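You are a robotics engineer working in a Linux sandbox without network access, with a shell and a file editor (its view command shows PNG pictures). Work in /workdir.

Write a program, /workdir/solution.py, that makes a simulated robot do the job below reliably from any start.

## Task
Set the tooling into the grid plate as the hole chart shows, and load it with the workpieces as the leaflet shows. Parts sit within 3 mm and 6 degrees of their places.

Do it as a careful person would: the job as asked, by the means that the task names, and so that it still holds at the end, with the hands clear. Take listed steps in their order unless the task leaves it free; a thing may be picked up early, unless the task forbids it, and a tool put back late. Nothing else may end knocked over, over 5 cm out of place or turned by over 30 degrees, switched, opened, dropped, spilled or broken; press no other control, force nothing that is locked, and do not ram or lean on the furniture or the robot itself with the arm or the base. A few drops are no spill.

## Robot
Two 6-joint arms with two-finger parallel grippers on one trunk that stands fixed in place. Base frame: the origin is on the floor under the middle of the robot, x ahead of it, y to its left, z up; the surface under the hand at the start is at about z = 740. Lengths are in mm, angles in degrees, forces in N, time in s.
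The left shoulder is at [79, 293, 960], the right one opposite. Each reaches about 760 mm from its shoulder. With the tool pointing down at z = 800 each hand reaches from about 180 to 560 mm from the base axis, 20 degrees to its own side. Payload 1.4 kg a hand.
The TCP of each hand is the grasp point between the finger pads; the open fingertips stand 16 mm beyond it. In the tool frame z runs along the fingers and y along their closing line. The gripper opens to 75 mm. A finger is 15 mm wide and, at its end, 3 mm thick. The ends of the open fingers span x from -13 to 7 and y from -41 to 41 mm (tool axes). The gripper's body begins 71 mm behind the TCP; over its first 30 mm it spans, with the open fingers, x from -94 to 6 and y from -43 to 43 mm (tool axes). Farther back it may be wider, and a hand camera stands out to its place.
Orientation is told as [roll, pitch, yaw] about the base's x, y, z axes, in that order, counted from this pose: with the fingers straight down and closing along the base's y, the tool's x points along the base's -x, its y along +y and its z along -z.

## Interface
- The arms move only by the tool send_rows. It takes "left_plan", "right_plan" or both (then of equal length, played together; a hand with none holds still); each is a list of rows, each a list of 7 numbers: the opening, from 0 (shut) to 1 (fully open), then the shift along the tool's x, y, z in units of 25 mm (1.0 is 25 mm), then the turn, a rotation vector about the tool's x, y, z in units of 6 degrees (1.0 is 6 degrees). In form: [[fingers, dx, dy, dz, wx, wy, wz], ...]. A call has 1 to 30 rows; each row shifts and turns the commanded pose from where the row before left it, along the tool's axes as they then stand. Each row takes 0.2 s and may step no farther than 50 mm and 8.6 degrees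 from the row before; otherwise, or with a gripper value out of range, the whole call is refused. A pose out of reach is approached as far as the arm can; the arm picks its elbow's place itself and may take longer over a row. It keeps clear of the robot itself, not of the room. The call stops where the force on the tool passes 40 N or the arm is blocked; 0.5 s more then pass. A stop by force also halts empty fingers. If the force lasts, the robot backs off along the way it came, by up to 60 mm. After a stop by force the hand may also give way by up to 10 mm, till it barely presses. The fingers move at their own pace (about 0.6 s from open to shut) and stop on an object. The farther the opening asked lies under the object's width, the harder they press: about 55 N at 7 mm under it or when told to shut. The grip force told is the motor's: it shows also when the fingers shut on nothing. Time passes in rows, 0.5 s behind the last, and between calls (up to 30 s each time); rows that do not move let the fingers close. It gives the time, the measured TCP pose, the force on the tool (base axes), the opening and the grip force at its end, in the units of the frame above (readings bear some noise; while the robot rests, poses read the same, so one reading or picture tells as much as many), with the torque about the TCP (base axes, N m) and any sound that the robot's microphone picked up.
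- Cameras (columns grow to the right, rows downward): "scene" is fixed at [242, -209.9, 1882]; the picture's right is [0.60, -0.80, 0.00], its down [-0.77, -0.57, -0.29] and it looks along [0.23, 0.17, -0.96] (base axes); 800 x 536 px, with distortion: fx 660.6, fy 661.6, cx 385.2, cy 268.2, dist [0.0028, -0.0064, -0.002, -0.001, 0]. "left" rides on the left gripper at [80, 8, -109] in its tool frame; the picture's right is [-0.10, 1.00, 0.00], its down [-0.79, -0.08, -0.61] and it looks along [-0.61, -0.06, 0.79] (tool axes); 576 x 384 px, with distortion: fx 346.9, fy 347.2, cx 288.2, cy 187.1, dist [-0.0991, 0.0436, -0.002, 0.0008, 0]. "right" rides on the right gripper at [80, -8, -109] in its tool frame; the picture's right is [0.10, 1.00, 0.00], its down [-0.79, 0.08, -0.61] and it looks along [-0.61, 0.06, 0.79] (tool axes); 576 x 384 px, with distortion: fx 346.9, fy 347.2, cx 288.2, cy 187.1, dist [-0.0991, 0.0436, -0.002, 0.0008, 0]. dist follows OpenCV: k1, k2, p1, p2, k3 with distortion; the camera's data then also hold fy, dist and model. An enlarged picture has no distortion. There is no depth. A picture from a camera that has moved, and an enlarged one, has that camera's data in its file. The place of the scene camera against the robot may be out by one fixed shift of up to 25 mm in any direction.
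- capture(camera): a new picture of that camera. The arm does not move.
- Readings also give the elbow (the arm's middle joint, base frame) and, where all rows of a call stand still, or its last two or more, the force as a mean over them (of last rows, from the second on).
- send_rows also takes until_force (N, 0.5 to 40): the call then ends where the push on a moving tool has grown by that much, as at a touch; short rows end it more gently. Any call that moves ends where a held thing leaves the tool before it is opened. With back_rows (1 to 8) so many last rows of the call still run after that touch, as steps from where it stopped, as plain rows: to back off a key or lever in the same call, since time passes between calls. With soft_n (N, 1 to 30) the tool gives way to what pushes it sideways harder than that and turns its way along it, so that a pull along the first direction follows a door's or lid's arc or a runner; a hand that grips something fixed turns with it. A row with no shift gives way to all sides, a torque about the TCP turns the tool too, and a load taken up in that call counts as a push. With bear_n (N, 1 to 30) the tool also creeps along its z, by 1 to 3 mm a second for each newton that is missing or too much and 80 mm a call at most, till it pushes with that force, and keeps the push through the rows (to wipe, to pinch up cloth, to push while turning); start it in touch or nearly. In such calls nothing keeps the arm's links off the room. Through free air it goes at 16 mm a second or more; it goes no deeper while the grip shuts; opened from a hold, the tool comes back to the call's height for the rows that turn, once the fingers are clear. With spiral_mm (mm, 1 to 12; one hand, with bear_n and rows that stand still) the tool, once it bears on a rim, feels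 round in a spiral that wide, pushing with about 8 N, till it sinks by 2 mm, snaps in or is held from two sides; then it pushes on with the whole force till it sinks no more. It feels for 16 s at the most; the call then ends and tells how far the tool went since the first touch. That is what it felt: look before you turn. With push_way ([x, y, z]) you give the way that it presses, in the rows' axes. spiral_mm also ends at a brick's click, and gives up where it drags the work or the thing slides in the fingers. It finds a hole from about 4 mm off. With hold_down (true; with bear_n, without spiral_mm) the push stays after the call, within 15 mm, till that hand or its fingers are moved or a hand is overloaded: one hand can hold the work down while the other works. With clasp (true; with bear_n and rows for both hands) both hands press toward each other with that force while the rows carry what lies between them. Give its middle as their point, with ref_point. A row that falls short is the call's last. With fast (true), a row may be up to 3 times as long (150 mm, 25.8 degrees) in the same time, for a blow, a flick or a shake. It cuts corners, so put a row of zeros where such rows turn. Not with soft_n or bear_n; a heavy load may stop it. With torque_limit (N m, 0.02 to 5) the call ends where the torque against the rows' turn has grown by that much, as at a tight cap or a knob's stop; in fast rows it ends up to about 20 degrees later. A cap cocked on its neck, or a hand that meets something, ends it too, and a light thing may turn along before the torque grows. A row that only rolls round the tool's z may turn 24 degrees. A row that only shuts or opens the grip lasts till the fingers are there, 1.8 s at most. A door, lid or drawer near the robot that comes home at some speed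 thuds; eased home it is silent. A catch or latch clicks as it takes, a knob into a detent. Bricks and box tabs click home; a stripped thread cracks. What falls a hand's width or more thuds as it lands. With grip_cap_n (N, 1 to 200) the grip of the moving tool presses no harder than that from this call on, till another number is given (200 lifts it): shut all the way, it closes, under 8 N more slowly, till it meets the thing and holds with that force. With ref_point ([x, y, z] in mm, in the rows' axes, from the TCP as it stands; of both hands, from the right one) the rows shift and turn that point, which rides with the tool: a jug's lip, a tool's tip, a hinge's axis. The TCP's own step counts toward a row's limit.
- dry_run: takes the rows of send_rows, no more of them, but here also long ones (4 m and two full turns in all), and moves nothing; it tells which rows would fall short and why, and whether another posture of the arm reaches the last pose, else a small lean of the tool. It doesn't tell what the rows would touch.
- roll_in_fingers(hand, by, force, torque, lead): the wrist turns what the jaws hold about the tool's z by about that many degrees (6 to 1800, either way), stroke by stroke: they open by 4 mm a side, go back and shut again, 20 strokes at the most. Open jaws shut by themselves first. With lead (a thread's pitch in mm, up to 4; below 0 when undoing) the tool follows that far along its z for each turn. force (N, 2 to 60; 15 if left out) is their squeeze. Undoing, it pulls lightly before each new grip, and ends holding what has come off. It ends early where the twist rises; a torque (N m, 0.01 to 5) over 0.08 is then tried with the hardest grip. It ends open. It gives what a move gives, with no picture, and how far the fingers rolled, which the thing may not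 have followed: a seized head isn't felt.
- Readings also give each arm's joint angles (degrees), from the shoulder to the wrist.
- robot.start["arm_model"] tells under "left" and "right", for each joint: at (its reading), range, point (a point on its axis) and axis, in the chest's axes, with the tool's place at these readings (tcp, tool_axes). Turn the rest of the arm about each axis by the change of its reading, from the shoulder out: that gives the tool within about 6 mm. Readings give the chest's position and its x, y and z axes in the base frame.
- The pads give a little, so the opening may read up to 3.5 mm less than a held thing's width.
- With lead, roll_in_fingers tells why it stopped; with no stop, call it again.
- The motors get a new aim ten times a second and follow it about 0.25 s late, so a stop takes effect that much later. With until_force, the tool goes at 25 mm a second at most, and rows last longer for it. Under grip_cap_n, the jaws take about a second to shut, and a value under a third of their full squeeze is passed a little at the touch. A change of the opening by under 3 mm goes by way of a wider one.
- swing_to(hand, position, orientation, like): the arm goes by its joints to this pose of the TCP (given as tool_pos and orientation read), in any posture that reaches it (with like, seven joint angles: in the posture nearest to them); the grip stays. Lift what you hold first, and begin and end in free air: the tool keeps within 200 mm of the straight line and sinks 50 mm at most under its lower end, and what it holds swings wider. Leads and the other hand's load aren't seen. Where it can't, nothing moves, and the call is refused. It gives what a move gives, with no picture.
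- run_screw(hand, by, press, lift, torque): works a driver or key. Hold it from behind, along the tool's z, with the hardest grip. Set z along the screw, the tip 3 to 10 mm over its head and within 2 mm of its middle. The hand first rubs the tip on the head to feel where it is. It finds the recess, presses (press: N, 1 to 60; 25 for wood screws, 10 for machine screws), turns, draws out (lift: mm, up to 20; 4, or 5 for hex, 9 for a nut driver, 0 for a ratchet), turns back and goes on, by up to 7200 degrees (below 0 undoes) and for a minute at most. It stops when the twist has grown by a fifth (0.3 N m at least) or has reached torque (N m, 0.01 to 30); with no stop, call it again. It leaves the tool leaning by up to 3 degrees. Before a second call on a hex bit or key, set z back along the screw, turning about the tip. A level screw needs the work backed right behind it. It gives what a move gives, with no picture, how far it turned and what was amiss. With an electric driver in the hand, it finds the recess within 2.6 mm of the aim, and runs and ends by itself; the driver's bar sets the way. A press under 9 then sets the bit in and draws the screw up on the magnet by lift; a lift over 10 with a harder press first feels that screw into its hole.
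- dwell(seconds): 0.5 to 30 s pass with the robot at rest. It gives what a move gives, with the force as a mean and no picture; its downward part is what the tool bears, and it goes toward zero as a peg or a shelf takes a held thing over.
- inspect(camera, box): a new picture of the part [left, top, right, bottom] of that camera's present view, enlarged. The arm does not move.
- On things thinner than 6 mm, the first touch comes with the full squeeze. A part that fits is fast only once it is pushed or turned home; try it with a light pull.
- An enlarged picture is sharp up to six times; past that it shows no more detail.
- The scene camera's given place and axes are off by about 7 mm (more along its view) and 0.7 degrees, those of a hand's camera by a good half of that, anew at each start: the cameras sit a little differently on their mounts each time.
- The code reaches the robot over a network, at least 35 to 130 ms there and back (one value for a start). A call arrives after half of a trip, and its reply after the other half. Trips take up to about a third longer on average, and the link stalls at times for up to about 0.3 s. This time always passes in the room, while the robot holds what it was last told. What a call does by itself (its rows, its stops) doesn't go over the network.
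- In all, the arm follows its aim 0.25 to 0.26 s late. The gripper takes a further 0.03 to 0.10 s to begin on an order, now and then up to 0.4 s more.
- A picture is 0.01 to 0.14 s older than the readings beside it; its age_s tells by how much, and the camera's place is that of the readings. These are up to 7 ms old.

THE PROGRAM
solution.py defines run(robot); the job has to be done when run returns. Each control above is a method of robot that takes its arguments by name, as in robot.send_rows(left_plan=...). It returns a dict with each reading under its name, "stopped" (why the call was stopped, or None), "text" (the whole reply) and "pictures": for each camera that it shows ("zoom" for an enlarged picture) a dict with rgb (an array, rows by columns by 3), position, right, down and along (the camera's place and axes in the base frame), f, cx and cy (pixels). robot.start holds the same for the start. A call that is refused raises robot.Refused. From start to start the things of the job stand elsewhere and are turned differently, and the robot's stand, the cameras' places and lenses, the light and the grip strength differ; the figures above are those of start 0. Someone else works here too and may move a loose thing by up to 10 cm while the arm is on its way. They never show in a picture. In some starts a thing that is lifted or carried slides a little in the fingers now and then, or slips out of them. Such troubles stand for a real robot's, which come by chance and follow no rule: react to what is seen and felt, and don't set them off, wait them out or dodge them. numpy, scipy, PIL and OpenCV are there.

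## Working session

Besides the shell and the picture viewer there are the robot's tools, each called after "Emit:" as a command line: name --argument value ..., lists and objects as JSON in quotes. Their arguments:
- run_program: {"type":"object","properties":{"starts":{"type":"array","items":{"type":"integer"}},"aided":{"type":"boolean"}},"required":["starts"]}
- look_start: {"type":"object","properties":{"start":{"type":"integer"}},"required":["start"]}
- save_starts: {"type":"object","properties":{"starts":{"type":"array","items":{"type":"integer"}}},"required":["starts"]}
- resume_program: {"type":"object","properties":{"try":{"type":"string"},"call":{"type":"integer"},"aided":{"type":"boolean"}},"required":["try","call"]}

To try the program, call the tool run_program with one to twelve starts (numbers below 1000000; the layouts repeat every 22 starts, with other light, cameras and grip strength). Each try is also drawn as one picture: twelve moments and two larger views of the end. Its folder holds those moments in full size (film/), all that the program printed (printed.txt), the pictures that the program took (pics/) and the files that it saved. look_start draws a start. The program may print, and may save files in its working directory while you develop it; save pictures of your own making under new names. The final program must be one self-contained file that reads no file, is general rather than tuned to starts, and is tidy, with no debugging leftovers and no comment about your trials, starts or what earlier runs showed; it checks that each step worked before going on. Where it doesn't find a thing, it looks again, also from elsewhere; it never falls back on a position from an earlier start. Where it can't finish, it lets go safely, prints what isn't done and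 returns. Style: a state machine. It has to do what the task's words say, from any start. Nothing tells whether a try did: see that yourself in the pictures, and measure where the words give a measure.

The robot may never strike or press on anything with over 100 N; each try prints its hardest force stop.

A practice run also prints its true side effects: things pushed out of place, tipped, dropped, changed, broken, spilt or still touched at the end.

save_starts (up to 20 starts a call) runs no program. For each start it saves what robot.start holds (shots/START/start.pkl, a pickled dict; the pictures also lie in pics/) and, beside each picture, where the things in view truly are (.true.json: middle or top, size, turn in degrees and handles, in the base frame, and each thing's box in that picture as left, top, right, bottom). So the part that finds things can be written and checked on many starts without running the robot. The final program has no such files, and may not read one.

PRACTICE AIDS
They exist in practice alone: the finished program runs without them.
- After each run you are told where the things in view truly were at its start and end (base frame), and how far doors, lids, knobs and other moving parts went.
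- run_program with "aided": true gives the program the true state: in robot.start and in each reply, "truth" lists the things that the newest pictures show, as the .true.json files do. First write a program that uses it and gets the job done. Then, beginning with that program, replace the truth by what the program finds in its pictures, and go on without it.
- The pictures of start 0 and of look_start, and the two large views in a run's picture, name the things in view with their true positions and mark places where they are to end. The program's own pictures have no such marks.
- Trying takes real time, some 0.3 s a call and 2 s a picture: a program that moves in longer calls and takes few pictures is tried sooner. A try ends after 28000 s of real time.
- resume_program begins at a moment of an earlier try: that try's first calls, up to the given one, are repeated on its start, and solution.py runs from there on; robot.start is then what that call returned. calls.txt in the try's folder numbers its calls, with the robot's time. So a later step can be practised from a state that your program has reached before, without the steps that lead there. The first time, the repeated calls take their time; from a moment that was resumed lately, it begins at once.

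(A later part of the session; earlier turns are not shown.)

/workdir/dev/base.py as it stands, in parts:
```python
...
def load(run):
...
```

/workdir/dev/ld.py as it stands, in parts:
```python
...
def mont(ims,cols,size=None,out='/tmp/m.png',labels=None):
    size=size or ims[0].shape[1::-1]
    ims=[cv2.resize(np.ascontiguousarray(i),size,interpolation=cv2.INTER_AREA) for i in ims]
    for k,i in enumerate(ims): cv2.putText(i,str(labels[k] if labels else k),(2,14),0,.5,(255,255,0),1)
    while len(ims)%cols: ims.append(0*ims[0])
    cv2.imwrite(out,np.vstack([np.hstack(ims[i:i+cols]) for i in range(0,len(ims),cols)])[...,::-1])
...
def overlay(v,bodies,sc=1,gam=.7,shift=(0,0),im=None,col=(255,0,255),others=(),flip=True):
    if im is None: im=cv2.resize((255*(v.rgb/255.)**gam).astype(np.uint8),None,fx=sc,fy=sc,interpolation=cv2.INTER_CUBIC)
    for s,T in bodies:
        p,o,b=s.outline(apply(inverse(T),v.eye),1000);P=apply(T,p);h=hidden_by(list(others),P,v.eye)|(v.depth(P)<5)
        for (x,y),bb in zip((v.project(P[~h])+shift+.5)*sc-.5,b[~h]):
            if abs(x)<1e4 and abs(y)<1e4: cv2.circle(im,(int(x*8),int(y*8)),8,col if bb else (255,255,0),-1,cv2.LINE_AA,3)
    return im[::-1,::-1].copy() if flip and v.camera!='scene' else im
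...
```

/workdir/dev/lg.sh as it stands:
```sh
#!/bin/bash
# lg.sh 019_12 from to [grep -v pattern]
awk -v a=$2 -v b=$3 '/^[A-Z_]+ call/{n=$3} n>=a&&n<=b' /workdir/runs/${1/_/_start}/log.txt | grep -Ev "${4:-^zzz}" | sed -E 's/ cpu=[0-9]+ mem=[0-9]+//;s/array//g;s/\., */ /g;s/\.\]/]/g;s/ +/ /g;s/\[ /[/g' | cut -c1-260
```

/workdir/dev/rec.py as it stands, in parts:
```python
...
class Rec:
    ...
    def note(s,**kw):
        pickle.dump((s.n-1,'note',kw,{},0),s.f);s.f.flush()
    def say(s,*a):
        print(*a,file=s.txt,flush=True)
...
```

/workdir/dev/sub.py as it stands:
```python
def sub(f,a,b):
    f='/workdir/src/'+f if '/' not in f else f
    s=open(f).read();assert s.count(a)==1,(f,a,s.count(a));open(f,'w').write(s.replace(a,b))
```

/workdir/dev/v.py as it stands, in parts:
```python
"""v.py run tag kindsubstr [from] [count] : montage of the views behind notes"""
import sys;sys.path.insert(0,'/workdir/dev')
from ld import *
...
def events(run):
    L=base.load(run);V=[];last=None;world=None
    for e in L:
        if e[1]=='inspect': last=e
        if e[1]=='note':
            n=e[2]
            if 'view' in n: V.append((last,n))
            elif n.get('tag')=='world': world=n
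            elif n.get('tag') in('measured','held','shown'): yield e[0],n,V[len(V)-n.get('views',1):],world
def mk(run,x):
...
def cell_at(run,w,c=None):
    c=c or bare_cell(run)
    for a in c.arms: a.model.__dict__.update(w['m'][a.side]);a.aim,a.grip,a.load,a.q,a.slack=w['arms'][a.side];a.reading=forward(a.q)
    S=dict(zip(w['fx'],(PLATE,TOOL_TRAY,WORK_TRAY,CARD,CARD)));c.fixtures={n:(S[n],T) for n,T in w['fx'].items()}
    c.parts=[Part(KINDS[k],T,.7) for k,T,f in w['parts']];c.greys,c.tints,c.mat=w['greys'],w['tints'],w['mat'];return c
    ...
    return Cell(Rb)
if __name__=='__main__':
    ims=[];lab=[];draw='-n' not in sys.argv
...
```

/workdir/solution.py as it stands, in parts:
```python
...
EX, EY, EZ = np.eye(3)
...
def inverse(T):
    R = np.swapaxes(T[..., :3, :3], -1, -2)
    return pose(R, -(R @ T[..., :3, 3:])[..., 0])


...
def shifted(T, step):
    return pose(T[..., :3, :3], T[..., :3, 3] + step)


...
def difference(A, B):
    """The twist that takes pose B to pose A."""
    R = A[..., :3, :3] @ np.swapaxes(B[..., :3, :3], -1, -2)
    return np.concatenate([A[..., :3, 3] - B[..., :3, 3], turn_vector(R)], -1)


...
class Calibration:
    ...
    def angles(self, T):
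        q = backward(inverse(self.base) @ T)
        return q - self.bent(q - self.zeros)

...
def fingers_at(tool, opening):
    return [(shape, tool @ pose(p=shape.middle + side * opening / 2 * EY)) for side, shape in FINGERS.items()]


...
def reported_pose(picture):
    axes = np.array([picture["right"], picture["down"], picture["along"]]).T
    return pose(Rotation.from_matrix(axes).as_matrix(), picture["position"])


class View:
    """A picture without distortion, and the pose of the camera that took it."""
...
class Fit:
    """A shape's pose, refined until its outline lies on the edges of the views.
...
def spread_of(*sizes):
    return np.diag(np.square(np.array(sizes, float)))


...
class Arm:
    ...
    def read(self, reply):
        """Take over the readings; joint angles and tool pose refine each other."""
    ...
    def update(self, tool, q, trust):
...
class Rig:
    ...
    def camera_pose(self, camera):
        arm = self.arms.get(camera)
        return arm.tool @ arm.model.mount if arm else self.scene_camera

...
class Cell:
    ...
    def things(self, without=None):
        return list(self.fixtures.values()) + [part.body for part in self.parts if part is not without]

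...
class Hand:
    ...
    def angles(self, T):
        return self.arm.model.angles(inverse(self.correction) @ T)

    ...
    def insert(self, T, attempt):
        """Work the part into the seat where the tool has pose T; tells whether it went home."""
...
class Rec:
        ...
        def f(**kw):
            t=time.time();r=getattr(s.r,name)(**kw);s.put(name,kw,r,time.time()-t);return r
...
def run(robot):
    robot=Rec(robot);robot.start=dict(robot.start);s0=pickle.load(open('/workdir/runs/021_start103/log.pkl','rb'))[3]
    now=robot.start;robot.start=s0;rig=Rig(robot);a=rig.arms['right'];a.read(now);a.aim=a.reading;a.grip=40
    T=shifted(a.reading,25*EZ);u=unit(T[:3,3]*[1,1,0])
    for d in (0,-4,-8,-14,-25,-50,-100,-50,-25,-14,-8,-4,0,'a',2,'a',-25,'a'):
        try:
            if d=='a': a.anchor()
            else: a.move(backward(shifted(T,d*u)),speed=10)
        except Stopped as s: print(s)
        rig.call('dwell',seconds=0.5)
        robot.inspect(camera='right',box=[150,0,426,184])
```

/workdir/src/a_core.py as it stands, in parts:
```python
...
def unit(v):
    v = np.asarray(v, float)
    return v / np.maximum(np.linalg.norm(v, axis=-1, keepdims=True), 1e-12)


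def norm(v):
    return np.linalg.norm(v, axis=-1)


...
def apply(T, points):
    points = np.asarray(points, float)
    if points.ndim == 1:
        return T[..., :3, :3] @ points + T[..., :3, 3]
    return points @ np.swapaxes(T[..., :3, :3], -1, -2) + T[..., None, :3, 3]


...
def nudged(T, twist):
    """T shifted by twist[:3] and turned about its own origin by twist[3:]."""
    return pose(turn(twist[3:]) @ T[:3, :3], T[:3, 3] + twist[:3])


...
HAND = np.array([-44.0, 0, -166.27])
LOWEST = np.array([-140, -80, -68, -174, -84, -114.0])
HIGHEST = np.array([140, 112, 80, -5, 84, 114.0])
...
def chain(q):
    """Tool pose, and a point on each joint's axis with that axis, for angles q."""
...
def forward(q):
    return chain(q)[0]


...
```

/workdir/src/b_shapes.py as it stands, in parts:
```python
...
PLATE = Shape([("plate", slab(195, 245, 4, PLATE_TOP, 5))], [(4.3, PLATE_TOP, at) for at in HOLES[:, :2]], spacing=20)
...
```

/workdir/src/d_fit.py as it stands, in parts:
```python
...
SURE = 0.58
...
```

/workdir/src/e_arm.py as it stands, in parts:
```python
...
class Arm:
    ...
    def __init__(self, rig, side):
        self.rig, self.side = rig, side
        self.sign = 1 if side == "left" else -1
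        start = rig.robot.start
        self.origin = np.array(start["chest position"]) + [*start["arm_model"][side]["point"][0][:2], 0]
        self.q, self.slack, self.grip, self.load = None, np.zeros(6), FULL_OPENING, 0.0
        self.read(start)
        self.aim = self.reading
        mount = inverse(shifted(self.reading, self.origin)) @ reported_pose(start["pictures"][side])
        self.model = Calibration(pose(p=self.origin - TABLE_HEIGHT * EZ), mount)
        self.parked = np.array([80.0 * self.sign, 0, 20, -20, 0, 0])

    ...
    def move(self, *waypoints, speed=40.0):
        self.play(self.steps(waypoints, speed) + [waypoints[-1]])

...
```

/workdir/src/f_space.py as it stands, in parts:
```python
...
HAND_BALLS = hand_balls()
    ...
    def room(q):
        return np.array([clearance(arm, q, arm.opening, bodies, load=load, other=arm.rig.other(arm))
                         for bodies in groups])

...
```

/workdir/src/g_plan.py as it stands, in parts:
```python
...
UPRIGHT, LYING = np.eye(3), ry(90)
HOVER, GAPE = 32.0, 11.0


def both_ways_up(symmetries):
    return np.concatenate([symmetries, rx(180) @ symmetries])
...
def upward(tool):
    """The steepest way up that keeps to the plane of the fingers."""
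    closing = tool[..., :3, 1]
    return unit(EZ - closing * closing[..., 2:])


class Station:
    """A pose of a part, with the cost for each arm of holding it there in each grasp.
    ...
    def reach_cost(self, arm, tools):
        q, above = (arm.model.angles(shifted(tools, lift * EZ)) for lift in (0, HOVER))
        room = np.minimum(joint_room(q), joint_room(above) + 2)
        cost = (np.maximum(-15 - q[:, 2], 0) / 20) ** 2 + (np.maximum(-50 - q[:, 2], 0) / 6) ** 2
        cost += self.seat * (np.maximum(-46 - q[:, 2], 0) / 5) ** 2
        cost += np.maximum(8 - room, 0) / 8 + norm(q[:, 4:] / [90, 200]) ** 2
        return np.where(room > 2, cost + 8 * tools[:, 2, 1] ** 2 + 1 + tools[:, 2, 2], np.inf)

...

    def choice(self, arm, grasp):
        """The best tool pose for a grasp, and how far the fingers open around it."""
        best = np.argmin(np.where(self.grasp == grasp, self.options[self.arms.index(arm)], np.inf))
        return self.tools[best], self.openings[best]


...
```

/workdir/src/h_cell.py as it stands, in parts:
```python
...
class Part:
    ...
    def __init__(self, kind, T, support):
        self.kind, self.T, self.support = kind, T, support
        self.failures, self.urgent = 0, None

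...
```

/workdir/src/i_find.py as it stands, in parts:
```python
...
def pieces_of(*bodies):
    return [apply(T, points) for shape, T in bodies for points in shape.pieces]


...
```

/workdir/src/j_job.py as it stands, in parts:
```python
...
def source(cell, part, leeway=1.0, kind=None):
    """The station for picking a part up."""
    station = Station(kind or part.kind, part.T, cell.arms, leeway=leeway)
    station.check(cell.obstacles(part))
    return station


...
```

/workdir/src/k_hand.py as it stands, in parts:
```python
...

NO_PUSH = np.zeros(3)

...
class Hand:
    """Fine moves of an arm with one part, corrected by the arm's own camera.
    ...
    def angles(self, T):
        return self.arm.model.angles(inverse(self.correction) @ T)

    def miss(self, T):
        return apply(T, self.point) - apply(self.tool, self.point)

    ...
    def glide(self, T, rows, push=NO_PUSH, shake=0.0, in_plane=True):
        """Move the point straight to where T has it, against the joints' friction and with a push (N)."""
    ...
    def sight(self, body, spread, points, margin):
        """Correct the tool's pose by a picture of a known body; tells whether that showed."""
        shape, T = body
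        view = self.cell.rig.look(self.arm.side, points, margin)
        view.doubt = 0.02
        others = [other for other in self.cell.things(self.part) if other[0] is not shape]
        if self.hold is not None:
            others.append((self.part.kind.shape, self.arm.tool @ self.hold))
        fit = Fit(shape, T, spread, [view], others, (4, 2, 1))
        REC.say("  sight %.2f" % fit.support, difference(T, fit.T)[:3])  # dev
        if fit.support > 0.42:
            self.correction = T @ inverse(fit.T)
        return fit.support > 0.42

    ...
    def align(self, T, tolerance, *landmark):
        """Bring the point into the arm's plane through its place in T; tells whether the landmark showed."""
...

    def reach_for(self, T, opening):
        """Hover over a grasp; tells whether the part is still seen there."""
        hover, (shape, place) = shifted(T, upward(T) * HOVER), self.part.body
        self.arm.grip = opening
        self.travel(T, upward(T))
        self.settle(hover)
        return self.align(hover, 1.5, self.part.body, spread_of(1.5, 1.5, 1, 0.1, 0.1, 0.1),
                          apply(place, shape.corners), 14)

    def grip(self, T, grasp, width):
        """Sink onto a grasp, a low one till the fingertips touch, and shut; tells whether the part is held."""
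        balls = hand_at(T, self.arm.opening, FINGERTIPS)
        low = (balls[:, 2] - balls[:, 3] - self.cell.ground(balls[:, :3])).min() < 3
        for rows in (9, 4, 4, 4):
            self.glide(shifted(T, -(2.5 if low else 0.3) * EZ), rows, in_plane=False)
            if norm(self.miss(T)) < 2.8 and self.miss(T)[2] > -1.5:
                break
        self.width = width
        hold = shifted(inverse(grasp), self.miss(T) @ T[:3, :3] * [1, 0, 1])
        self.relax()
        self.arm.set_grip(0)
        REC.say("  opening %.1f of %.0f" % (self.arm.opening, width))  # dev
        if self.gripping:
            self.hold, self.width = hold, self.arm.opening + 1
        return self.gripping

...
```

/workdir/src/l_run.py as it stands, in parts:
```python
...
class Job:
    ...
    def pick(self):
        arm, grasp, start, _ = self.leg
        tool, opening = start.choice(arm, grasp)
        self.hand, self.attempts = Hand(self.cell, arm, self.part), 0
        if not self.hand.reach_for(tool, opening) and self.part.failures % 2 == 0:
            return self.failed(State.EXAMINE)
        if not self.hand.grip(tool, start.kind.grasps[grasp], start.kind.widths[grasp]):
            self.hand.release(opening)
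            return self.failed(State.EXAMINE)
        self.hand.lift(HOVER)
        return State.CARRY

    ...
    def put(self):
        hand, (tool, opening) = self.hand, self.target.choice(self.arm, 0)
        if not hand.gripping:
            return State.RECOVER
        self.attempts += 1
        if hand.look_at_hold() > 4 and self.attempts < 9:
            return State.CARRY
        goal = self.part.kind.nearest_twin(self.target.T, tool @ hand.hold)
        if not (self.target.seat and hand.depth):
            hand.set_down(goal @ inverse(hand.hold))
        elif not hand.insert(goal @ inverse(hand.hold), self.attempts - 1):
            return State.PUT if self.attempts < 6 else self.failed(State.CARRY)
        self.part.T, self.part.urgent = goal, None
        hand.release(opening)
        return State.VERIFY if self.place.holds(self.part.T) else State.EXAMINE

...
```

```bash
cd /workdir && cp bak/solution021.py solution.py; cat > /tmp/a.py <<'E'
import sys;sys.path.insert(0,'/workdir/dev')
from v import *
np.set_printoptions(precision=1,suppress=True,linewidth=200)
old='runs/021_start103';w=[e[2] for e in base.load(old) if e[1]=='note' and e[2].get('tag')=='world' and e[0]==298][0]
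c=cell_at(old,w);a=c.arms[1];print(a.model.errors)
run='runs/023_start103';L=base.load(run);a.read(L[0][3])
for e in L[1:]:
    if e[1]=='note': continue
    if e[1]!='inspect': a.read(e[3]);r=e[3];nm=e[1] if e[1]!='dwell' else nm;continue
    p=base.pic(run,e);a.update(reported_pose(p)@inverse(a.model.given_mount),a.q,.1)
    v=View(p,'right',c.rig.camera_pose('right'));v.doubt=.02;v.own_hand=fingers_at(a.tool,a.opening+.6)
    sh,T=c.fixtures['plate'];f=max((Fit(sh,shifted(T,z*EZ),spread_of(4,4,4,1,1,1),[v],c.things()[1:],(8,4,2,1)) for z in(-9,-6,-3,0,3,6,9)),key=lambda f:f.support)
    true=T@inverse(f.T)@v.T;qr=(np.delete(r['right_joint angles'],2)-[0,0,90,90,90,0])[1:4]
    print(e[0],nm[:5],qr,a.q[1:4],'true',a.model.angles(true@inverse(a.model.mount))[1:4],'%.2f'%f.support,difference(true,v.T),r['right_ft_force'])
E
python /tmp/a.py
```

```text
[18.9 -6.8 -3.7 -0.3 -0.7  0.8  0.1  0.4 -0.2  4.4 -0.8  0.7  0.  -0.  -0.  -0.1  0.1  0.   3.6 -0.9 -0.1  0.3 -0.2  0. ]
3 send_ [ 75.5 -62.4 -65.9] [ 75.6 -62.6 -66. ] true [ 75.9 -65.2 -63.7] 0.00 [0. 0. 9. 0. 0. 0.] [-3.0, -1.4, -0.2]
6 send_ [ 75.7 -57.9 -67.1] [ 75.8 -58.  -67.2] true [ 71.1 -47.7 -72.5] 0.87 [-9.9 -2.  -3.3 -0.1  0.3  0.1] [9.1, 3.2, -1.3]
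9 send_ [ 72.2 -54.1 -69.3] [ 72.3 -54.1 -69.4] true [ 68.8 -46.8 -73.4] 0.72 [-7.3 -1.1 -2.6 -0.1 -0.   0.2] [6.2, 3.3, -0.8]
12 send_ [ 69.  -47.2 -73.1] [ 69.1 -47.2 -73.2] true [ 66.9 -42.4 -76. ] 0.87 [-5.3 -0.5 -2.8 -0.  -0.2  0.2] [5.8, 2.9, -0.4]
15 send_ [ 65.2 -39.  -76.8] [ 65.3 -39.  -77. ] true [ 64.3 -36.6 -78.4] 0.87 [-3.9  0.5 -2.4 -0.   0.   0. ] [5.1, 2.4, -0.8]
18 send_ [ 57.5 -24.2 -84.1] [ 57.6 -24.2 -84.2] true [ 57.3 -23.3 -84.6] 0.87 [-2.8  1.  -1.7 -0.1  0.2  0.1] [4.3, 1.8, -0.5]
21 send_ [ 46.5  -3.3 -94.1] [ 46.6  -3.3 -94.2] true [ 46.5  -2.9 -94.3] 0.86 [-2.2  0.9 -1.3 -0.1  0.3  0.1] [2.6, 1.3, -0.6]
24 send_ [ 55.1 -22.8 -85.9] [ 55.2 -22.9 -86. ] true [ 54.6 -21.6 -86.7] 0.87 [-2.6  0.6 -0.4 -0.1 -0.2 -0. ] [-4.9, -2.5, 0.5]
27 send_ [ 62.2 -36.7 -79.1] [ 62.3 -36.8 -79.2] true [ 62.  -33.1 -82.2] 0.23 [ -7.2   3.1 -13.5  -0.2   0.4   0.5] [-5.1, -2.4, -0.1]
30 send_ [ 66.5 -45.1 -75.1] [ 66.6 -45.1 -75.2] true [ 66.1 -46.3 -73.6] 0.00 [0. 0. 9. 0. 0. 0.] [-5.2, -2.2, 0.1]
33 send_ [ 69.4 -51.1 -72. ] [ 69.5 -51.1 -72.1] true [ 69.1 -52.5 -70.4] 0.00 [0. 0. 9. 0. 0. 0.] [-5.2, -1.7, 0.1]
36 send_ [ 71.1 -54.  -70.4] [ 71.2 -54.1 -70.5] true [ 71.  -55.7 -68.7] 0.00 [0. 0. 9. 0. 0. 0.] [-8.1, -3.5, 0.5]
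39 send_ [ 74.  -60.9 -67.2] [ 74.2 -61.1 -67.2] true [ 74.4 -63.7 -64.9] 0.00 [0. 0. 9. 0. 0. 0.] [-7.8, -2.9, 0.0]
42 swing [ 75.9 -62.1 -66.6] [ 76.  -62.2 -66.7] true [ 76.1 -64.6 -64.5] 0.00 [0. 0. 9. 0. 0. 0.] [-2.2, -1.0, 1.1]
45 send_ [ 76.9 -61.5 -65.7] [ 77.  -61.5 -65.7] true [ 68.8 -44.6 -74.4] 0.87 [-14.5  -4.7  -2.4  -0.1   0.    0. ] [-13.5, -6.5, -0.6]
48 swing [ 77.5 -58.6 -65.3] [ 77.8 -58.9 -65.3] true [ 70.9 -44.7 -72.5] 0.86 [-13.6  -4.1  -2.2  -0.    0.2   0.1] [-34.7, -15.1, 0.1]
51 send_ [ 67.  -39.3 -76.6] [ 67.2 -39.4 -76.6] true [ 62.7 -31.9 -81.1] 0.25 [-6.4 -3.5  6.   1.8 -1.  -0.7] [8.5, 3.3, -2.0]
54 swing [ 67.  -39.2 -76.7] [ 67.2 -39.4 -76.6] true [ 66.3 -37.2 -77.8] 0.87 [-4.1 -0.2 -2.4 -0.1  0.3  0. ] [8.1, 3.1, -0.4]
```

```bash
cd /workdir && cat > /tmp/a.py <<'E'
import sys;sys.path.insert(0,'/workdir/dev')
from v import *
np.set_printoptions(precision=1,suppress=True,linewidth=200)
old='runs/021_start103';w=[e[2] for e in base.load(old) if e[1]=='note' and e[2].get('tag')=='world' and e[0]==298][0]
c=cell_at(old,w);a=c.arms[1]
run='runs/023_start103';L=base.load(run);a.read(L[0][3]);ims=[];lab=[]
for e in L[1:]:
    if e[1]=='note': continue
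    if e[1]!='inspect': a.read(e[3]);r=e[3];continue
    qr=(np.delete(r['right_joint angles'],2)-[0,0,90,90,90,0])*[1,1,1,1,-1,-1]
    print(e[0],qr,r['right_joint angles'][2],'elbow',r['right_elbow']-chain(qr)[1][2]-a.origin,'tool',difference(a.reading,forward(qr)),r['chest position'])
    p=base.pic(run,e);a.update(reported_pose(p)@inverse(a.model.given_mount),a.q,.1)
    v=View(p,'right',c.rig.camera_pose('right'))
    if e[0] in(3,6,12,21,27,33,39,45,51): ims.append(overlay(v,[c.fixtures['plate'],c.parts[w['part']].body]));lab.append(str(e[0]))
mont(ims,3,(384,256),labels=lab)
E
python /tmp/a.py
```

```text
3 [ 22.2  75.5 -62.4 -65.9  -3.5  -5.1] 0.0 elbow [-0.3 -0.3  0.1] tool [ 0.1  0.5  0.9  0.1 -0.1 -0. ] [0.1, -0.0, 959.9]
6 [ 22.2  75.7 -57.9 -67.1  -3.5  -5.1] 0.0 elbow [-0.4 -0.2 -0. ] tool [-0.2  0.2  0.2  0.1 -0.   0.1] [0.1, -0.0, 959.9]
9 [ 22.2  72.2 -54.1 -69.3  -3.5  -5.1] 0.0 elbow [-0.2  0.4  0.6] tool [-0.3  0.4  0.5  0.  -0.1  0.1] [0.1, -0.0, 959.9]
12 [ 22.2  69.  -47.2 -73.1  -3.5  -5.1] 0.0 elbow [0.1 0.4 0.6] tool [-0.5  0.5 -0.3  0.   0.   0.1] [0.1, -0.0, 959.9]
15 [ 22.2  65.2 -39.  -76.8  -3.5  -5.1] 0.0 elbow [-0.4 -0.1  0.5] tool [-0.1  0.2 -0.1  0.  -0.1 -0.1] [0.1, -0.0, 959.9]
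18 [ 22.2  57.5 -24.2 -84.1  -3.5  -5.1] 0.0 elbow [0.1 0.3 0.3] tool [-0.3  0.1 -0.1  0.   0.   0. ] [0.1, -0.0, 959.9]
21 [ 22.3  46.5  -3.3 -94.1  -3.6  -5.2] 0.0 elbow [ 0.2 -0.4  0.3] tool [-0.2 -0.   0.1 -0.   0.   0. ] [0.1, -0.0, 959.9]
24 [ 22.2  55.1 -22.8 -85.9  -3.5  -5.1] 0.0 elbow [ 0.1  0.6 -0.1] tool [-0.4  0.6  0.3  0.   0.   0.1] [0.1, -0.0, 959.9]
27 [ 22.2  62.2 -36.7 -79.1  -3.5  -5.1] 0.0 elbow [0.2 0.1 0.1] tool [ 0.2  0.3  0.4  0.1 -0.1  0.1] [0.1, -0.0, 959.9]
30 [ 22.2  66.5 -45.1 -75.1  -3.5  -5.1] 0.0 elbow [ 0.2 -0.1 -0.3] tool [-0.2  0.2 -0.1  0.   0.   0.1] [0.1, -0.0, 959.9]
33 [ 22.2  69.4 -51.1 -72.   -3.5  -5.1] 0.0 elbow [-0.4  0.1  0.3] tool [-0.3  0.3 -0.3  0.   0.   0.1] [0.1, -0.0, 959.9]
36 [ 22.2  71.1 -54.  -70.4  -3.5  -5.1] 0.0 elbow [-0.1  0.2 -0.4] tool [ 0.1  0.2  0.4  0.1 -0.1 -0. ] [0.1, -0.0, 959.9]
39 [ 22.2  74.  -60.9 -67.2  -3.5  -5.1] 0.0 elbow [-0.6 -0.3  0.5] tool [-0.1  0.1 -0.4  0.   0.   0. ] [0.1, -0.0, 959.9]
42 [ 22.3  75.9 -62.1 -66.6  -3.5  -5.1] 0.0 elbow [-0.6  0.4 -0.3] tool [ 0.2 -0.5  0.8  0.1 -0.1 -0. ] [0.1, -0.0, 959.9]
45 [ 22.2  76.9 -61.5 -65.7  -3.5  -5.1] 0.0 elbow [0.3 0.6 0.4] tool [-0.4  0.1 -0.3 -0.   0.  -0.1] [0.1, -0.0, 959.9]
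48 [ 22.2  77.5 -58.6 -65.3  -3.5  -5.1] 0.0 elbow [-0.5  0.2 -0. ] tool [-0.6  0.5 -0.4  0.   0.1  0. ] [0.1, -0.0, 959.9]
51 [ 22.2  67.  -39.3 -76.6  -3.5  -5.1] 0.0 elbow [ 0.4 -0.4 -0.1] tool [-0.4  0.3 -0.2  0.   0.1 -0. ] [0.1, -0.0, 959.9]
54 [ 22.2  67.  -39.2 -76.7  -3.5  -5.1] 0.0 elbow [-0.7  0.6  0. ] tool [-0.3  0.6  0.4  0.   0.1 -0. ] [0.1, -0.0, 959.9]
```

View /tmp/m.png

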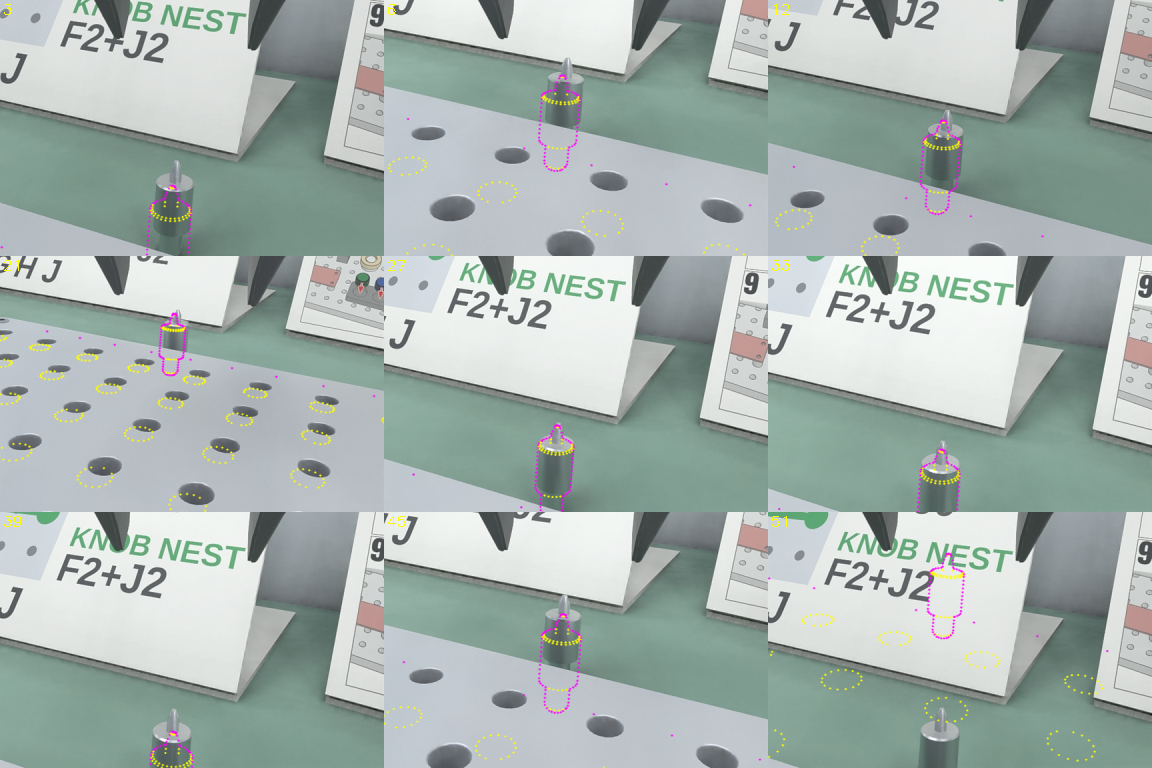

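```bash
cd /workdir; cat > /tmp/a.py <<'E'
import sys;sys.path.insert(0,'/workdir/dev')
from v import *
from me import frame
np.set_printoptions(precision=1,suppress=True,linewidth=200)
for r,n in(('020_66',238),('021_102',355),('021_97',802),('021_97',861),('021_96',158),('021_96',193),('020_83',733),('020_75',871),('020_77',435),('020_72',616),('021_103',306),('020_69',628),('020_74',313)):
    run='runs/'+r.replace('_','_start');L=base.load(run)
    w=[e[2] for e in L if e[1]=='note' and e[2].get('tag')=='world' and e[0]==n][-1]
    side=[e[2]['camera'] for e in L if e[1]=='inspect' and e[0]>n][0];m=w['m'][side]
    Q=np.array([s[0] for s in m['samples']])
    print(r,side,m['errors'][:6],m['zeros'],m['errors'][18:21],'cal q3',Q[:,2].min().round(),w['parts'][w['part']][1][:3,3])
E
python /tmp/a.py; grep -A14 'PICK call 158' runs/021_start96/log.txt | cut -c1-120;grep -A10 'PICK call 355' runs/021_start102/log.txt | cut -c1-120;  grep -A12 'PICK call 861' runs/021_start97/log.txt | cut -c1-120
```

```text
020_66 left [19.6 -2.6 -1.2 -0.2 -0.6  0.3] [ 0.   0.3 -0.3 -0.5  0.1  0.7] [-4.5  0.7  8. ] cal q3 -47.0 [156.5 162.4  10.2]
021_102 right [-4.4 36.5  1.6  0.2 -1.3  0.9] [ 0.1  0.4  1.1 -1.  -3.   4.1] [-1.3  6.5  4.7] cal q3 -49.0 [151.3 -87.5  17. ]
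021_97 right [26.2  8.7 -0.7 -0.2 -1.2  0.1] [ 0.   0.6  0.7  2.8 -0.9  0.5] [ 7.4 -1.  -5.7] cal q3 -45.0 [ 138.3 -392.8   10.1]
021_97 right [26.2  8.7 -0.7 -0.2 -1.2  0.1] [ 0.   0.6  0.7  2.8 -0.9  0.5] [ 7.4 -1.  -5.7] cal q3 -45.0 [ 138.4 -392.7   10.1]
021_96 right [31.1  0.5 -1.2  0.1 -1.2  0.5] [ 0.1  0.4  0.3  0.3 -1.1  3.1] [ 2.9 -1.4  1.8] cal q3 -43.0 [134.9  48.9  16.5]
021_96 left [41.5 -0.3 -3.  -0.7 -0.7  0.4] [ 0.   1.2 -0.9  5.2  0.5  2.9] [ 0.7  0.2 -0.8] cal q3 -50.0 [124.3 131.8  16.5]
020_83 right [-4.4 10.2  1.6 -0.3 -0.9 -0. ] [-0.   0.7 -0.5 -3.2  0.9 -0.2] [-5.1  3.2  3.5] cal q3 -47.0 [ 171.4 -182.2   12.3]
020_75 right [-34.9  47.8  -1.   -0.2  -1.1   1.8] [ 0.2  0.6  0.4  2.9 -1.1  0.4] [-6.9  4.5  8.4] cal q3 -45.0 [ 125.2 -420.5   10.8]
020_77 left [-23.2  -1.8   1.   -0.1  -0.2   0. ] [ 0.   0.1 -0.6 -3.7 -0.   0.9] [ 3.4 -1.2 -3.6] cal q3 -49.0 [134.4  42.2  17.8]
020_72 right [ 0.3  3.  -0.  -0.1 -1.   0.2] [ 0.   0.2  0.3 -1.1 -2.   0.2] [-4.4 -1.   5.5] cal q3 -47.0 [ 121.5 -151.5   15.8]
021_103 right [18.9 -6.8 -3.7 -0.3 -0.7  0.8] [ 0.1  0.4 -0.2  4.4 -0.8  0.7] [ 3.6 -0.9 -0.1] cal q3 -47.0 [131.8  32.1  19.9]
020_69 right [12.9 11.2 -1.6 -0.2 -1.2  0.2] [ 0.   0.4  0.1  1.2  2.1 -5.6] [0.  2.4 2.7] cal q3 -34.0 [  76.5 -427.3    7.2]
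020_74 right [12.1  2.2 -0.6  0.  -1.2  0.6] [ 0.1  0.5  0.4  0.3 -1.1  2.8] [-2.3 -1.5 -1.4] cal q3 -45.0 [134.8  49.   17.8]
PICK call 158 t=212 cpu=44 mem=377 stud at A3
  settle [2.82 3.09 8.82] load 0.0 +0.4
  sight 0.66 [-1.99  0.78 -1.71]
  align 0.82
  glide [4.93 0.35 4.62] [ 0.41 -1.08 -0.05] [-4.8 -1.6  1.2]
  glide [-3.56  0.33 -3.57] [-0.23  0.72  0.03] [-6.3 -1.9  0.3]
  glide [-2.23  0.29 -9.67] [-0.23  0.75  0.03] [ 2.5  0.7 -0.5]
  glide [ 0.94  0.3  -1.66] [ 0.08 -0.26  0.02] [ 8.1  2.9 -1.5]
  opening 11.1 of 13
  glide [ 6.48  0.09 26.42] [ 0.65 -2.01 -0.12] [-1.7 -0.4 -0.1]
CARRY call 169 t=244 cpu=44 mem=377 stud at A3
  hold 0.73 (first 0.13) [ 6.24 -0.19  2.78 -2.24  1.21  0.61] opening 11.1
  target [-75. -50.  28.] True 0.5
PUT call 172 t=249 cpu=45 mem=377 stud at A3
  hold 0.75 (first 0.73) [ 0.07  0.01 -0.   -0.44  0.12 -0.1 ] opening 11.1
PICK call 355 t=515 cpu=59 mem=359 mandrel at F5
  settle [1.38 2.69 6.4 ] load 0.0 +0.1
  sight 0.75 [-1.05  1.   -1.86]
  align 0.14
  glide [ 3.82 -0.19  1.85] [ 0.37 -0.85 -0.06] [-4.4 -0.6  1.6]
  glide [-3.92  0.41 -5.99] [-0.45  0.98  0.05] [-5.7 -1.6  0.8]
  glide [4.3  0.46 6.92] [ 0.21 -1.11  0.05] [-0.2  0.3  0. ]
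  glide [-1.22  0.78 -4.79] [ 0.01  0.31 -0.06] [3.2 2.1 0. ]
  opening 0.0 of 20
  glide [-2.84  0.17 -7.77] [-0.25  0.81 -0.  ] [-0.5  0.2 -2.2]
EXAMINE call 368 t=540 cpu=59 mem=359 mandrel at F5
PICK call 861 t=1316 cpu=174 mem=396 orange knob at F2-J2
  settle [ -3.11   3.46 -10.74] load 0.8 -1.1
  sight 0.74 [-1.72  3.7  -2.36]
  align -1.08
  glide [3.41 1.03 2.61] [-0.46 -1.1   0.16] [-5.9  1.9  1.5]
  glide [-2.36  0.72 -6.5 ] [0.02 0.51 0.08] [ 2.  -0.6  0.3]
  glide [ 2.8   0.65 12.81] [-0.36 -0.55  0.08] [-4.2  1.8  1.1]
  glide [-2.68  0.88 -9.96] [0.04 0.46 0.11] [-7.8  2.8  0.8]
  opening 22.8 of 24
  glide [ 0.14 -0.07  4.37] [ 0.07 -0.13 -0.15] [ 7.5 -2.3 -2.3]
CARRY call 872 t=1334 cpu=174 mem=396 orange knob at F2-J2
  hold 0.65 (first 0.56) [-1.19 -1.05  0.54 -1.18 -0.78 -0.48] opening 22.8
  target [-205.  105.   10.] False 2.4
```

```bash
cd /workdir && cat src/d_fit.py | sed -n 55,112p; cat dev/p4.py dev/sub.py dev/build.sh; dev/lg.sh 021_92 372 385 | cut -c1-150
```

```text
        odds = self.weight * np.exp(-0.5 * (miss / (width * self.step)) ** 2)
        total = odds.sum(1)
        return (odds * miss).sum(1) / (total + 1e-9), total / (total + 0.15)


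class Fit:
    """A shape's pose, refined until its outline lies on the edges of the views.

    The pose is drawn toward the guess as the covariance spread of its twist allows.
    """

    def __init__(self, shape, guess, spread, views, others=(), reaches=(5, 2.5, 1.2)):
        self.shape, self.T, self.spread, self.support = shape, guess, spread, 0.0
        self.shifts = {view: np.zeros(2) for view in views}
        for reach in reaches:
            edges = [Edges(view, self.shifts[view], shape, self.T, reach, list(others)) for view in views]
            self.edges = [e for e in edges if e.count >= 8]
            if not self.edges:
                self.support = 0.0
                return
            self.refine(guess, np.linalg.inv(spread))

    def refine(self, guess, stiffness):
        size = 6 + 2 * len(self.edges)
        prior = np.diag(np.repeat([0.0] * 3 + [e.view.doubt ** -2 for e in self.edges], 2))
        prior[:6, :6] = stiffness
        wanted = np.concatenate([difference(guess, self.T)] + [-self.shifts[e.view] for e in self.edges])
        x = np.zeros(size)
        slopes = [np.zeros((e.count, size)) for e in self.edges]
        for k, (J, e) in enumerate(zip(slopes, self.edges)):
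            J[:, :6], J[:, 6 + 2 * k:8 + 2 * k] = e.motion, e.across
        for width in (5, 4, 3, 2.2, 1.6, 1.2, 1.2):
            H, g, sure = prior.copy(), prior @ (wanted - x), []
            for J, e in zip(slopes, self.edges):
                miss, e.sure = e.pull(J @ x, width)
                weight = e.sure / (width * e.step * 1.2) ** 2
                H += (J.T * weight) @ J
                g += (J.T * weight) @ miss
                sure.append(e.sure)
            x += np.linalg.solve(H, g)
        self.T, self.spread = nudged(self.T, x[:6]), np.linalg.inv(H)[:6, :6]
        self.support = np.concatenate(sure).sum() / max(sum(map(len, sure)), 40)
        for e, shift in zip(self.edges, x[6:].reshape(-1, 2)):
            self.shifts[e.view] += shift


def spread_of(*sizes):
    return np.diag(np.square(np.array(sizes, float)))


def knurl_lead(view, T):
    """How much more ribbed a knob's side looks at its upper end than at its lower end."""
    eye = apply(inverse(T), view.eye)
    around, z = np.meshgrid(heading(eye) + np.arange(-45, 45.1, 1.5), np.outer([1, -1], np.arange(3, 6.6, 0.5)))
    side = np.stack([12 * np.cos(np.radians(around)), 12 * np.sin(np.radians(around)), z], -1)
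    light = np.log(view.sample(view.project(apply(T, side))).max(-1) + 10).reshape(2, -1, len(around[0])).mean(1)
    upper, lower = np.median(abs(light[:, 3:-3] - (light[:, 6:] + light[:, :-6]) / 2), 1)
    return (upper - lower) * (1 - unit(eye)[2] ** 2)
"""p4.py st,x,y ... draw best makeshift pinch"""
import sys;sys.path.insert(0,'/workdir/dev')
from p3 import *
ims=[]
for a in sys.argv[1:]:
    st,x,y=a.split(',');c=world(st);p=min(c.parts,key=lambda p:norm(p.T[:2,3]-[float(x),float(y)]));t=time.time();S=makeshift_source(c,p)
    i,g=np.unravel_index(S.costs.argmin(),S.costs.shape);T,op=S.choice(c.arms[i],g);print(p.kind.name,len(S.kind.grasps),np.isfinite(S.costs).sum(),np.sort(S.costs.ravel())[[0,3,10,30]],S.kind.costs[g].round(1),c.arms[i].model.angles(T).round(),'%.1fs'%(time.time()-t))
    for u,w in((T[:3,1],T[:3,2]),(T[:3,0],T[:3,2]),(T[:3,1],T[:3,0]),(unit(T[:3,2]*[1,1,0]),-EZ)):
        im=np.full((280,300,3),255,np.uint8);o=apply(T,9*EZ)
        for B,col in(([p.body],(0,0,255)),(fingers_at(T,op),(255,0,0)),(list(c.fixtures.values())[:2]*int(w[2]==-1),(0,150,0))):
            for P in pieces_of(*B): cv2.polylines(im,[cv2.convexHull((np.column_stack([(P-o)@u,(P-o)@w])*2.6+[170,150]).astype(np.int32))],True,col,1,cv2.LINE_AA)
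        ims.append(im)
mont(ims,4)
def sub(f,a,b):
    f='/workdir/src/'+f if '/' not in f else f
    s=open(f).read();assert s.count(a)==1,(f,a,s.count(a));open(f,'w').write(s.replace(a,b))
#!/bin/bash
# usage: [FINAL=1] build.sh file...   (concatenate; '# dev' imports always dropped, other '# dev' lines only if FINAL)
cd /workdir; pat='^from .*  # dev$'; [ -n "$FINAL" ] && pat='  # dev$'
for f in "$@"; do grep -v "$pat" $f; echo; echo; done | head -n -2 > solution.py; python -m py_compile solution.py
CHOOSE call 372 t=581 mandrel at J6
EXAMINE call 372 t=581 mandrel at F5
 measure mandrel 0.82/0.53 [109.36 130.86 16.91] [0.48 -0.72 -0.4 ] tilt 0 2
PLAN call 376 t=589 mandrel at F5
 plan 4.1 [('right', ([25 -25 29]), ([28 71 -41 -74 1 2]), ([17 40 17 -102 -2 -1]))] [4.11]
PICK call 376 t=589 mandrel at F5
 settle [0.66 1.01 3.64] load 0.0 +0.0
 sight 0.21 [1.16 -1.65 0.48]
 align 0.54
EXAMINE call 380 t=596 mandrel at F5
 measure mandrel 0.81/0.53 [108.73 131.33 17.78] [-0.62 0.47 0.77] tilt 0 2
PLAN call 384 t=603 mandrel at F5
 plan 4.5 [('right', ([25 -25 29]), ([28 70 -41 -74 -1 0]), ([17 40 17 -102 -2 -1]))] [4.49]
PICK call 384 t=603 mandrel at F5
 settle [0.21 1.87 2.35] load 0.0 +0.1
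 sight 0.64 [-1.49 -0.19 -1.96]
 align 0.08
 glide [-1.89 -0.18 -0.21] [-0.01 0.29 -0.07] [-0.5 -0.5 0.2]
 opening 28.4 of 30
 glide [1.96 -0.01 5.69] [0.31 -0.62 -0.13] [6.2 3.7 -2.3]
```

```bash
cd /workdir && cat > /tmp/ed.py <<'E'
import sys;sys.path.insert(0,'/workdir/dev')
from sub import sub
sub('k_hand.py','''        return self.arm.model.angles(inverse(self.correction) @ T)
''','''        """The posture for a tool pose, or the nearest one in which the elbow is still steady."""
        q = self.arm.model.angles(inverse(self.correction) @ T)
        return q + np.maximum(STRAIGHTEST - q[..., 2:3], 0) * [0, -0.488, 1, -0.512, 0, 0]
''')
sub('k_hand.py','NO_PUSH = np.zeros(3)','NO_PUSH, STRAIGHTEST = np.zeros(3), -56')
sub('k_hand.py','''        fit = Fit(shape, T, spread, [view], others, (4, 2, 1))
        REC.say("  sight %.2f" % fit.support, difference(T, fit.T)[:3])  # dev
''','''        fits = []
        for size in np.linspace(0, 3, 12):
            guess = nudged(inverse(self.correction) @ T, self.cell.random.normal(0, size, 6) * np.diag(spread) ** 0.5)
            fits.append(Fit(shape, guess, spread, [view], others, (4, 2, 1)))
            if fits[-1].support > SURE:
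                break
        fit = max(fits, key=lambda fit: fit.support)
        REC.say("  sight %.2f" % fit.support, difference(T, fit.T)[:3], len(fits), "q3 %.0f" % self.arm.q[2])  # dev
        REC.note(tag="sight", k=self.part.kind.name, T=fit.T) if shape is not PLATE else 0  # dev
''')
sub('k_hand.py','''    def reach_for(self, T, opening):
        """Hover over a grasp; tells whether the part is still seen there."""
        hover, (shape, place) = shifted(T, upward(T) * HOVER), self.part.body
''','''    def part_as_landmark(self):
        return self.part.body, spread_of(1.5, 1.5, 1, 0.1, 0.1, 0.1), apply(self.part.T, self.part.kind.shape.corners), 14

    def reach_for(self, T, opening):
        """Hover over a grasp; tells whether the part is still seen there."""
        hover = shifted(T, upward(T) * HOVER)
''')
sub('k_hand.py','''        return self.align(hover, 1.5, self.part.body, spread_of(1.5, 1.5, 1, 0.1, 0.1, 0.1),
                          apply(place, shape.corners), 14)
''','''        return self.align(hover, 1.5, *self.part_as_landmark())
''')
sub('k_hand.py','''        """Sink onto a grasp, a low one till the fingertips touch, and shut; tells whether the part is held."""
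''','''        """Sink onto a grasp, a low one till the fingertips touch, and shut; tells whether the part is held.

        A stretched arm is not where it is read, so it looks again after each move.
        """
''')
sub('k_hand.py','''        for rows in (9, 4, 4, 4):
            self.glide(shifted(T, -(2.5 if low else 0.3) * EZ), rows, in_plane=False)
            if norm(self.miss(T)) < 2.8 and self.miss(T)[2] > -1.5:
                break
        self.width = width
''','''        stretched, self.width = self.angles(T)[2] < -42, width
        for rows in (18, 6, 8, 6, 8, 6) if stretched else (9, 4, 4, 4):
            self.glide(shifted(T, -(2.5 if low else 0.3) * EZ), rows, in_plane=False)
            if stretched:
                self.sight(*self.part_as_landmark())
            if norm(self.miss(T)) < 2.8 and self.miss(T)[2] > -1.5:
                break
        if stretched and self.miss(T) @ T[:3, 2] > 3 + self.part.failures / 2:
            return False
''')
sub('a_core.py','LOWEST = np.array([-140, -80, -68,','LOWEST = np.array([-140, -80, -64,')
sub('g_plan.py','''        cost = (np.maximum(-15 - q[:, 2], 0) / 20) ** 2 + (np.maximum(-50 - q[:, 2], 0) / 6) ** 2
        cost += self.seat * (np.maximum(-46 - q[:, 2], 0) / 5) ** 2
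''','''        room[apply(forward(above), HAND_BALLS[-1, :3])[:, 0] < CAMERA_LIMIT] = 0
        cost = (np.maximum(-15 - q[:, 2], 0) / 20) ** 2 + (np.maximum(-46 - q[:, 2], 0) / 4) ** 2
''')
sub('g_plan.py','''HOVER, GAPE = 32.0, 11.0
''','''HOVER, GAPE = 32.0, 11.0
# How far ahead of the arms' axes a hand camera has to stay to pass the robot's platform.
CAMERA_LIMIT = 145
''')
sub('g_plan.py','''    def choice(self, arm, grasp):''','''    def shun(self, tool):
        """Make the tool poses dearer that are turned like the given one."""
        self.options += 2 * np.exp((np.sum(self.tools[:, :3, :3] * tool[:3, :3], (1, 2)) - 3) / 0.2)

    def choice(self, arm, grasp):''')
sub('j_job.py','''    """The station for picking a part up."""
    station = Station(kind or part.kind, part.T, cell.arms, leeway=leeway)
''','''    """The station for picking a part up, rather in other ways than those that were tried in vain."""
    station = Station(kind or part.kind, part.T, cell.arms, leeway=leeway)
    for tool in part.tried:
        station.shun(tool)
''')
sub('h_cell.py','self.failures, self.urgent = 0, None','self.failures, self.urgent, self.tried = 0, None, []')
sub('l_run.py','''        self.hand, self.attempts = Hand(self.cell, arm, self.part), 0
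''','''        self.hand, self.attempts = Hand(self.cell, arm, self.part), 0
        self.part.tried.append(tool)
''')
sub('l_run.py','self.part.T, self.part.urgent = goal, None','self.part.T, self.part.urgent, self.part.tried = goal, None, []')
sub('/workdir/dev/v.py',"in('measured','held','shown')","in('measured','held','shown','sight')")
E
python /tmp/ed.py
cat > dev/p5.py <<'E'
"""p5.py run:call ... : plans at a logged PLAN moment, draws best makeshift pinch"""
import sys;sys.path.insert(0,'/workdir/dev')
from v import *
np.set_printoptions(precision=1,suppress=True,linewidth=200)
def at(a):
    r,n=a.split(':');run='runs/'+r.replace('_','_start')
    w=[e[2] for e in base.load(run) if e[1]=='note' and e[2].get('tag')=='world' and e[0]==int(n)][-1]
    c=cell_at(run,w);return c,c.parts[w['part']]
if __name__=='__main__':
  ims=[]
  for a in sys.argv[1:]:
    c,p=at(a);print(a,p.kind.name,p.T[:3,3])
    for f in(source,lambda c,p:source(c,p,3.5),makeshift_source):
        t=time.time();S=f(c,p)
        if not np.isfinite(S.costs).any(): print('  none');continue
        i,g=np.unravel_index(S.costs.argmin(),S.costs.shape);T,op=S.choice(c.arms[i],g);q=c.arms[i].model.angles(T)
        print('  %.1f hold %.1f reach %.1f'%(S.costs.min(),S.kind.costs[g],S.reach_cost(c.arms[i],T[None])[0]),c.arms[i].side,q.round(),'phi %.0f w %.0f'%(np.degrees(np.arcsin(T[2,1])),op-GAPE),'%.1fs'%(time.time()-t))
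    for u,w in((T[:3,1],T[:3,2]),(T[:3,0],T[:3,2]),(T[:3,1],T[:3,0]),(unit(T[:3,2]*[1,1,0]),-EZ)):
        im=np.full((200,260,3),255,np.uint8);o=apply(T,9*EZ)
        for B,col in(([p.body],(0,0,255)),(fingers_at(T,op),(255,0,0)),(list(c.fixtures.values())[:2]*int(w[2]==-1),(0,150,0))):
            for P in pieces_of(*B): cv2.polylines(im,[cv2.convexHull((np.column_stack([(P-o)@u,(P-o)@w])*2.6+[150,110]).astype(np.int32))],True,col,1,cv2.LINE_AA)
        ims.append(im)
  mont(ims,4)
E
python dev/p5.py 021_96:193 021_96:158 021_103:155 021_97:755 021_102:355 021_104:162
```

```text
021_96:193 stud [124.3 131.8  16.5]
  none
  none
  15.3 hold 8.9 reach 5.4 left [-26.  78. -48. -84. -10. -52.] phi 30 w 19 5.6s
021_96:158 stud [134.9  48.9  16.5]
  19.8 hold 1.1 reach 17.8 right [ 18.  81. -60. -70.   3.  -2.] phi -0 w 13 0.1s
  16.0 hold 1.1 reach 9.3 right [ 18.  79. -55. -73.   3.  -2.] phi -0 w 13 0.1s
  13.2 hold 4.4 reach 6.3 right [ 17.  78. -52. -75.   6.   2.] phi -1 w 13 4.6s
021_103:155 stud [131.1  32.2  16.5]
  13.8 hold 1.1 reach 11.4 right [ 22.  79. -56. -75.  -5.  -7.] phi -0 w 13 0.1s
  13.7 hold 1.1 reach 6.1 right [ 23.  78. -52. -78.  -5.  -7.] phi -0 w 13 0.1s
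  10.3 hold 3.0 reach 4.8 right [ 22.  76. -51. -79.  -0.  -2.] phi -1 w 13 4.1s
021_97:755 orange knob [ 137.6 -392.1   10.1]
  17.5 hold 1.1 reach 15.9 right [-10.  81. -59. -68. -24. -25.] phi -0 w 24 0.0s
  7.8 hold 1.1 reach 2.2 right [-16.  73. -42. -82.   2.  -0.] phi 0 w 24 0.0s
  4.9 hold 1.8 reach 2.9 right [-16.  75. -47. -77.   1.   0.] phi -0 w 24 3.6s
021_102:355 mandrel [151.3 -87.5  17. ]
  23.9 hold 1.4 reach 20.8 right [ 16.  83. -61. -76.  10.   0.] phi 0 w 20 0.0s
  23.9 hold 1.4 reach 20.8 right [ 16.  83. -61. -76.  10.   0.] phi 0 w 20 0.0s
  9.8 hold 1.8 reach 6.1 right [ 17.  79. -47. -84.  -7. -62.] phi 38 w 33 3.9s
021_104:162 vee block [-237.   174.8   18.2]
  0.2 hold 0.0 reach 0.0 left [ -8.  23.  41. -61.   1.  33.] phi 0 w 20 0.0s
  0.2 hold 0.0 reach 0.0 left [ -8.  23.  41. -61.   1.  33.] phi 0 w 20 0.0s
  1.5 hold 0.9 reach 0.1 left [-24.  31.  33. -54.   7. -40.] phi -0 w 64 5.5s
```

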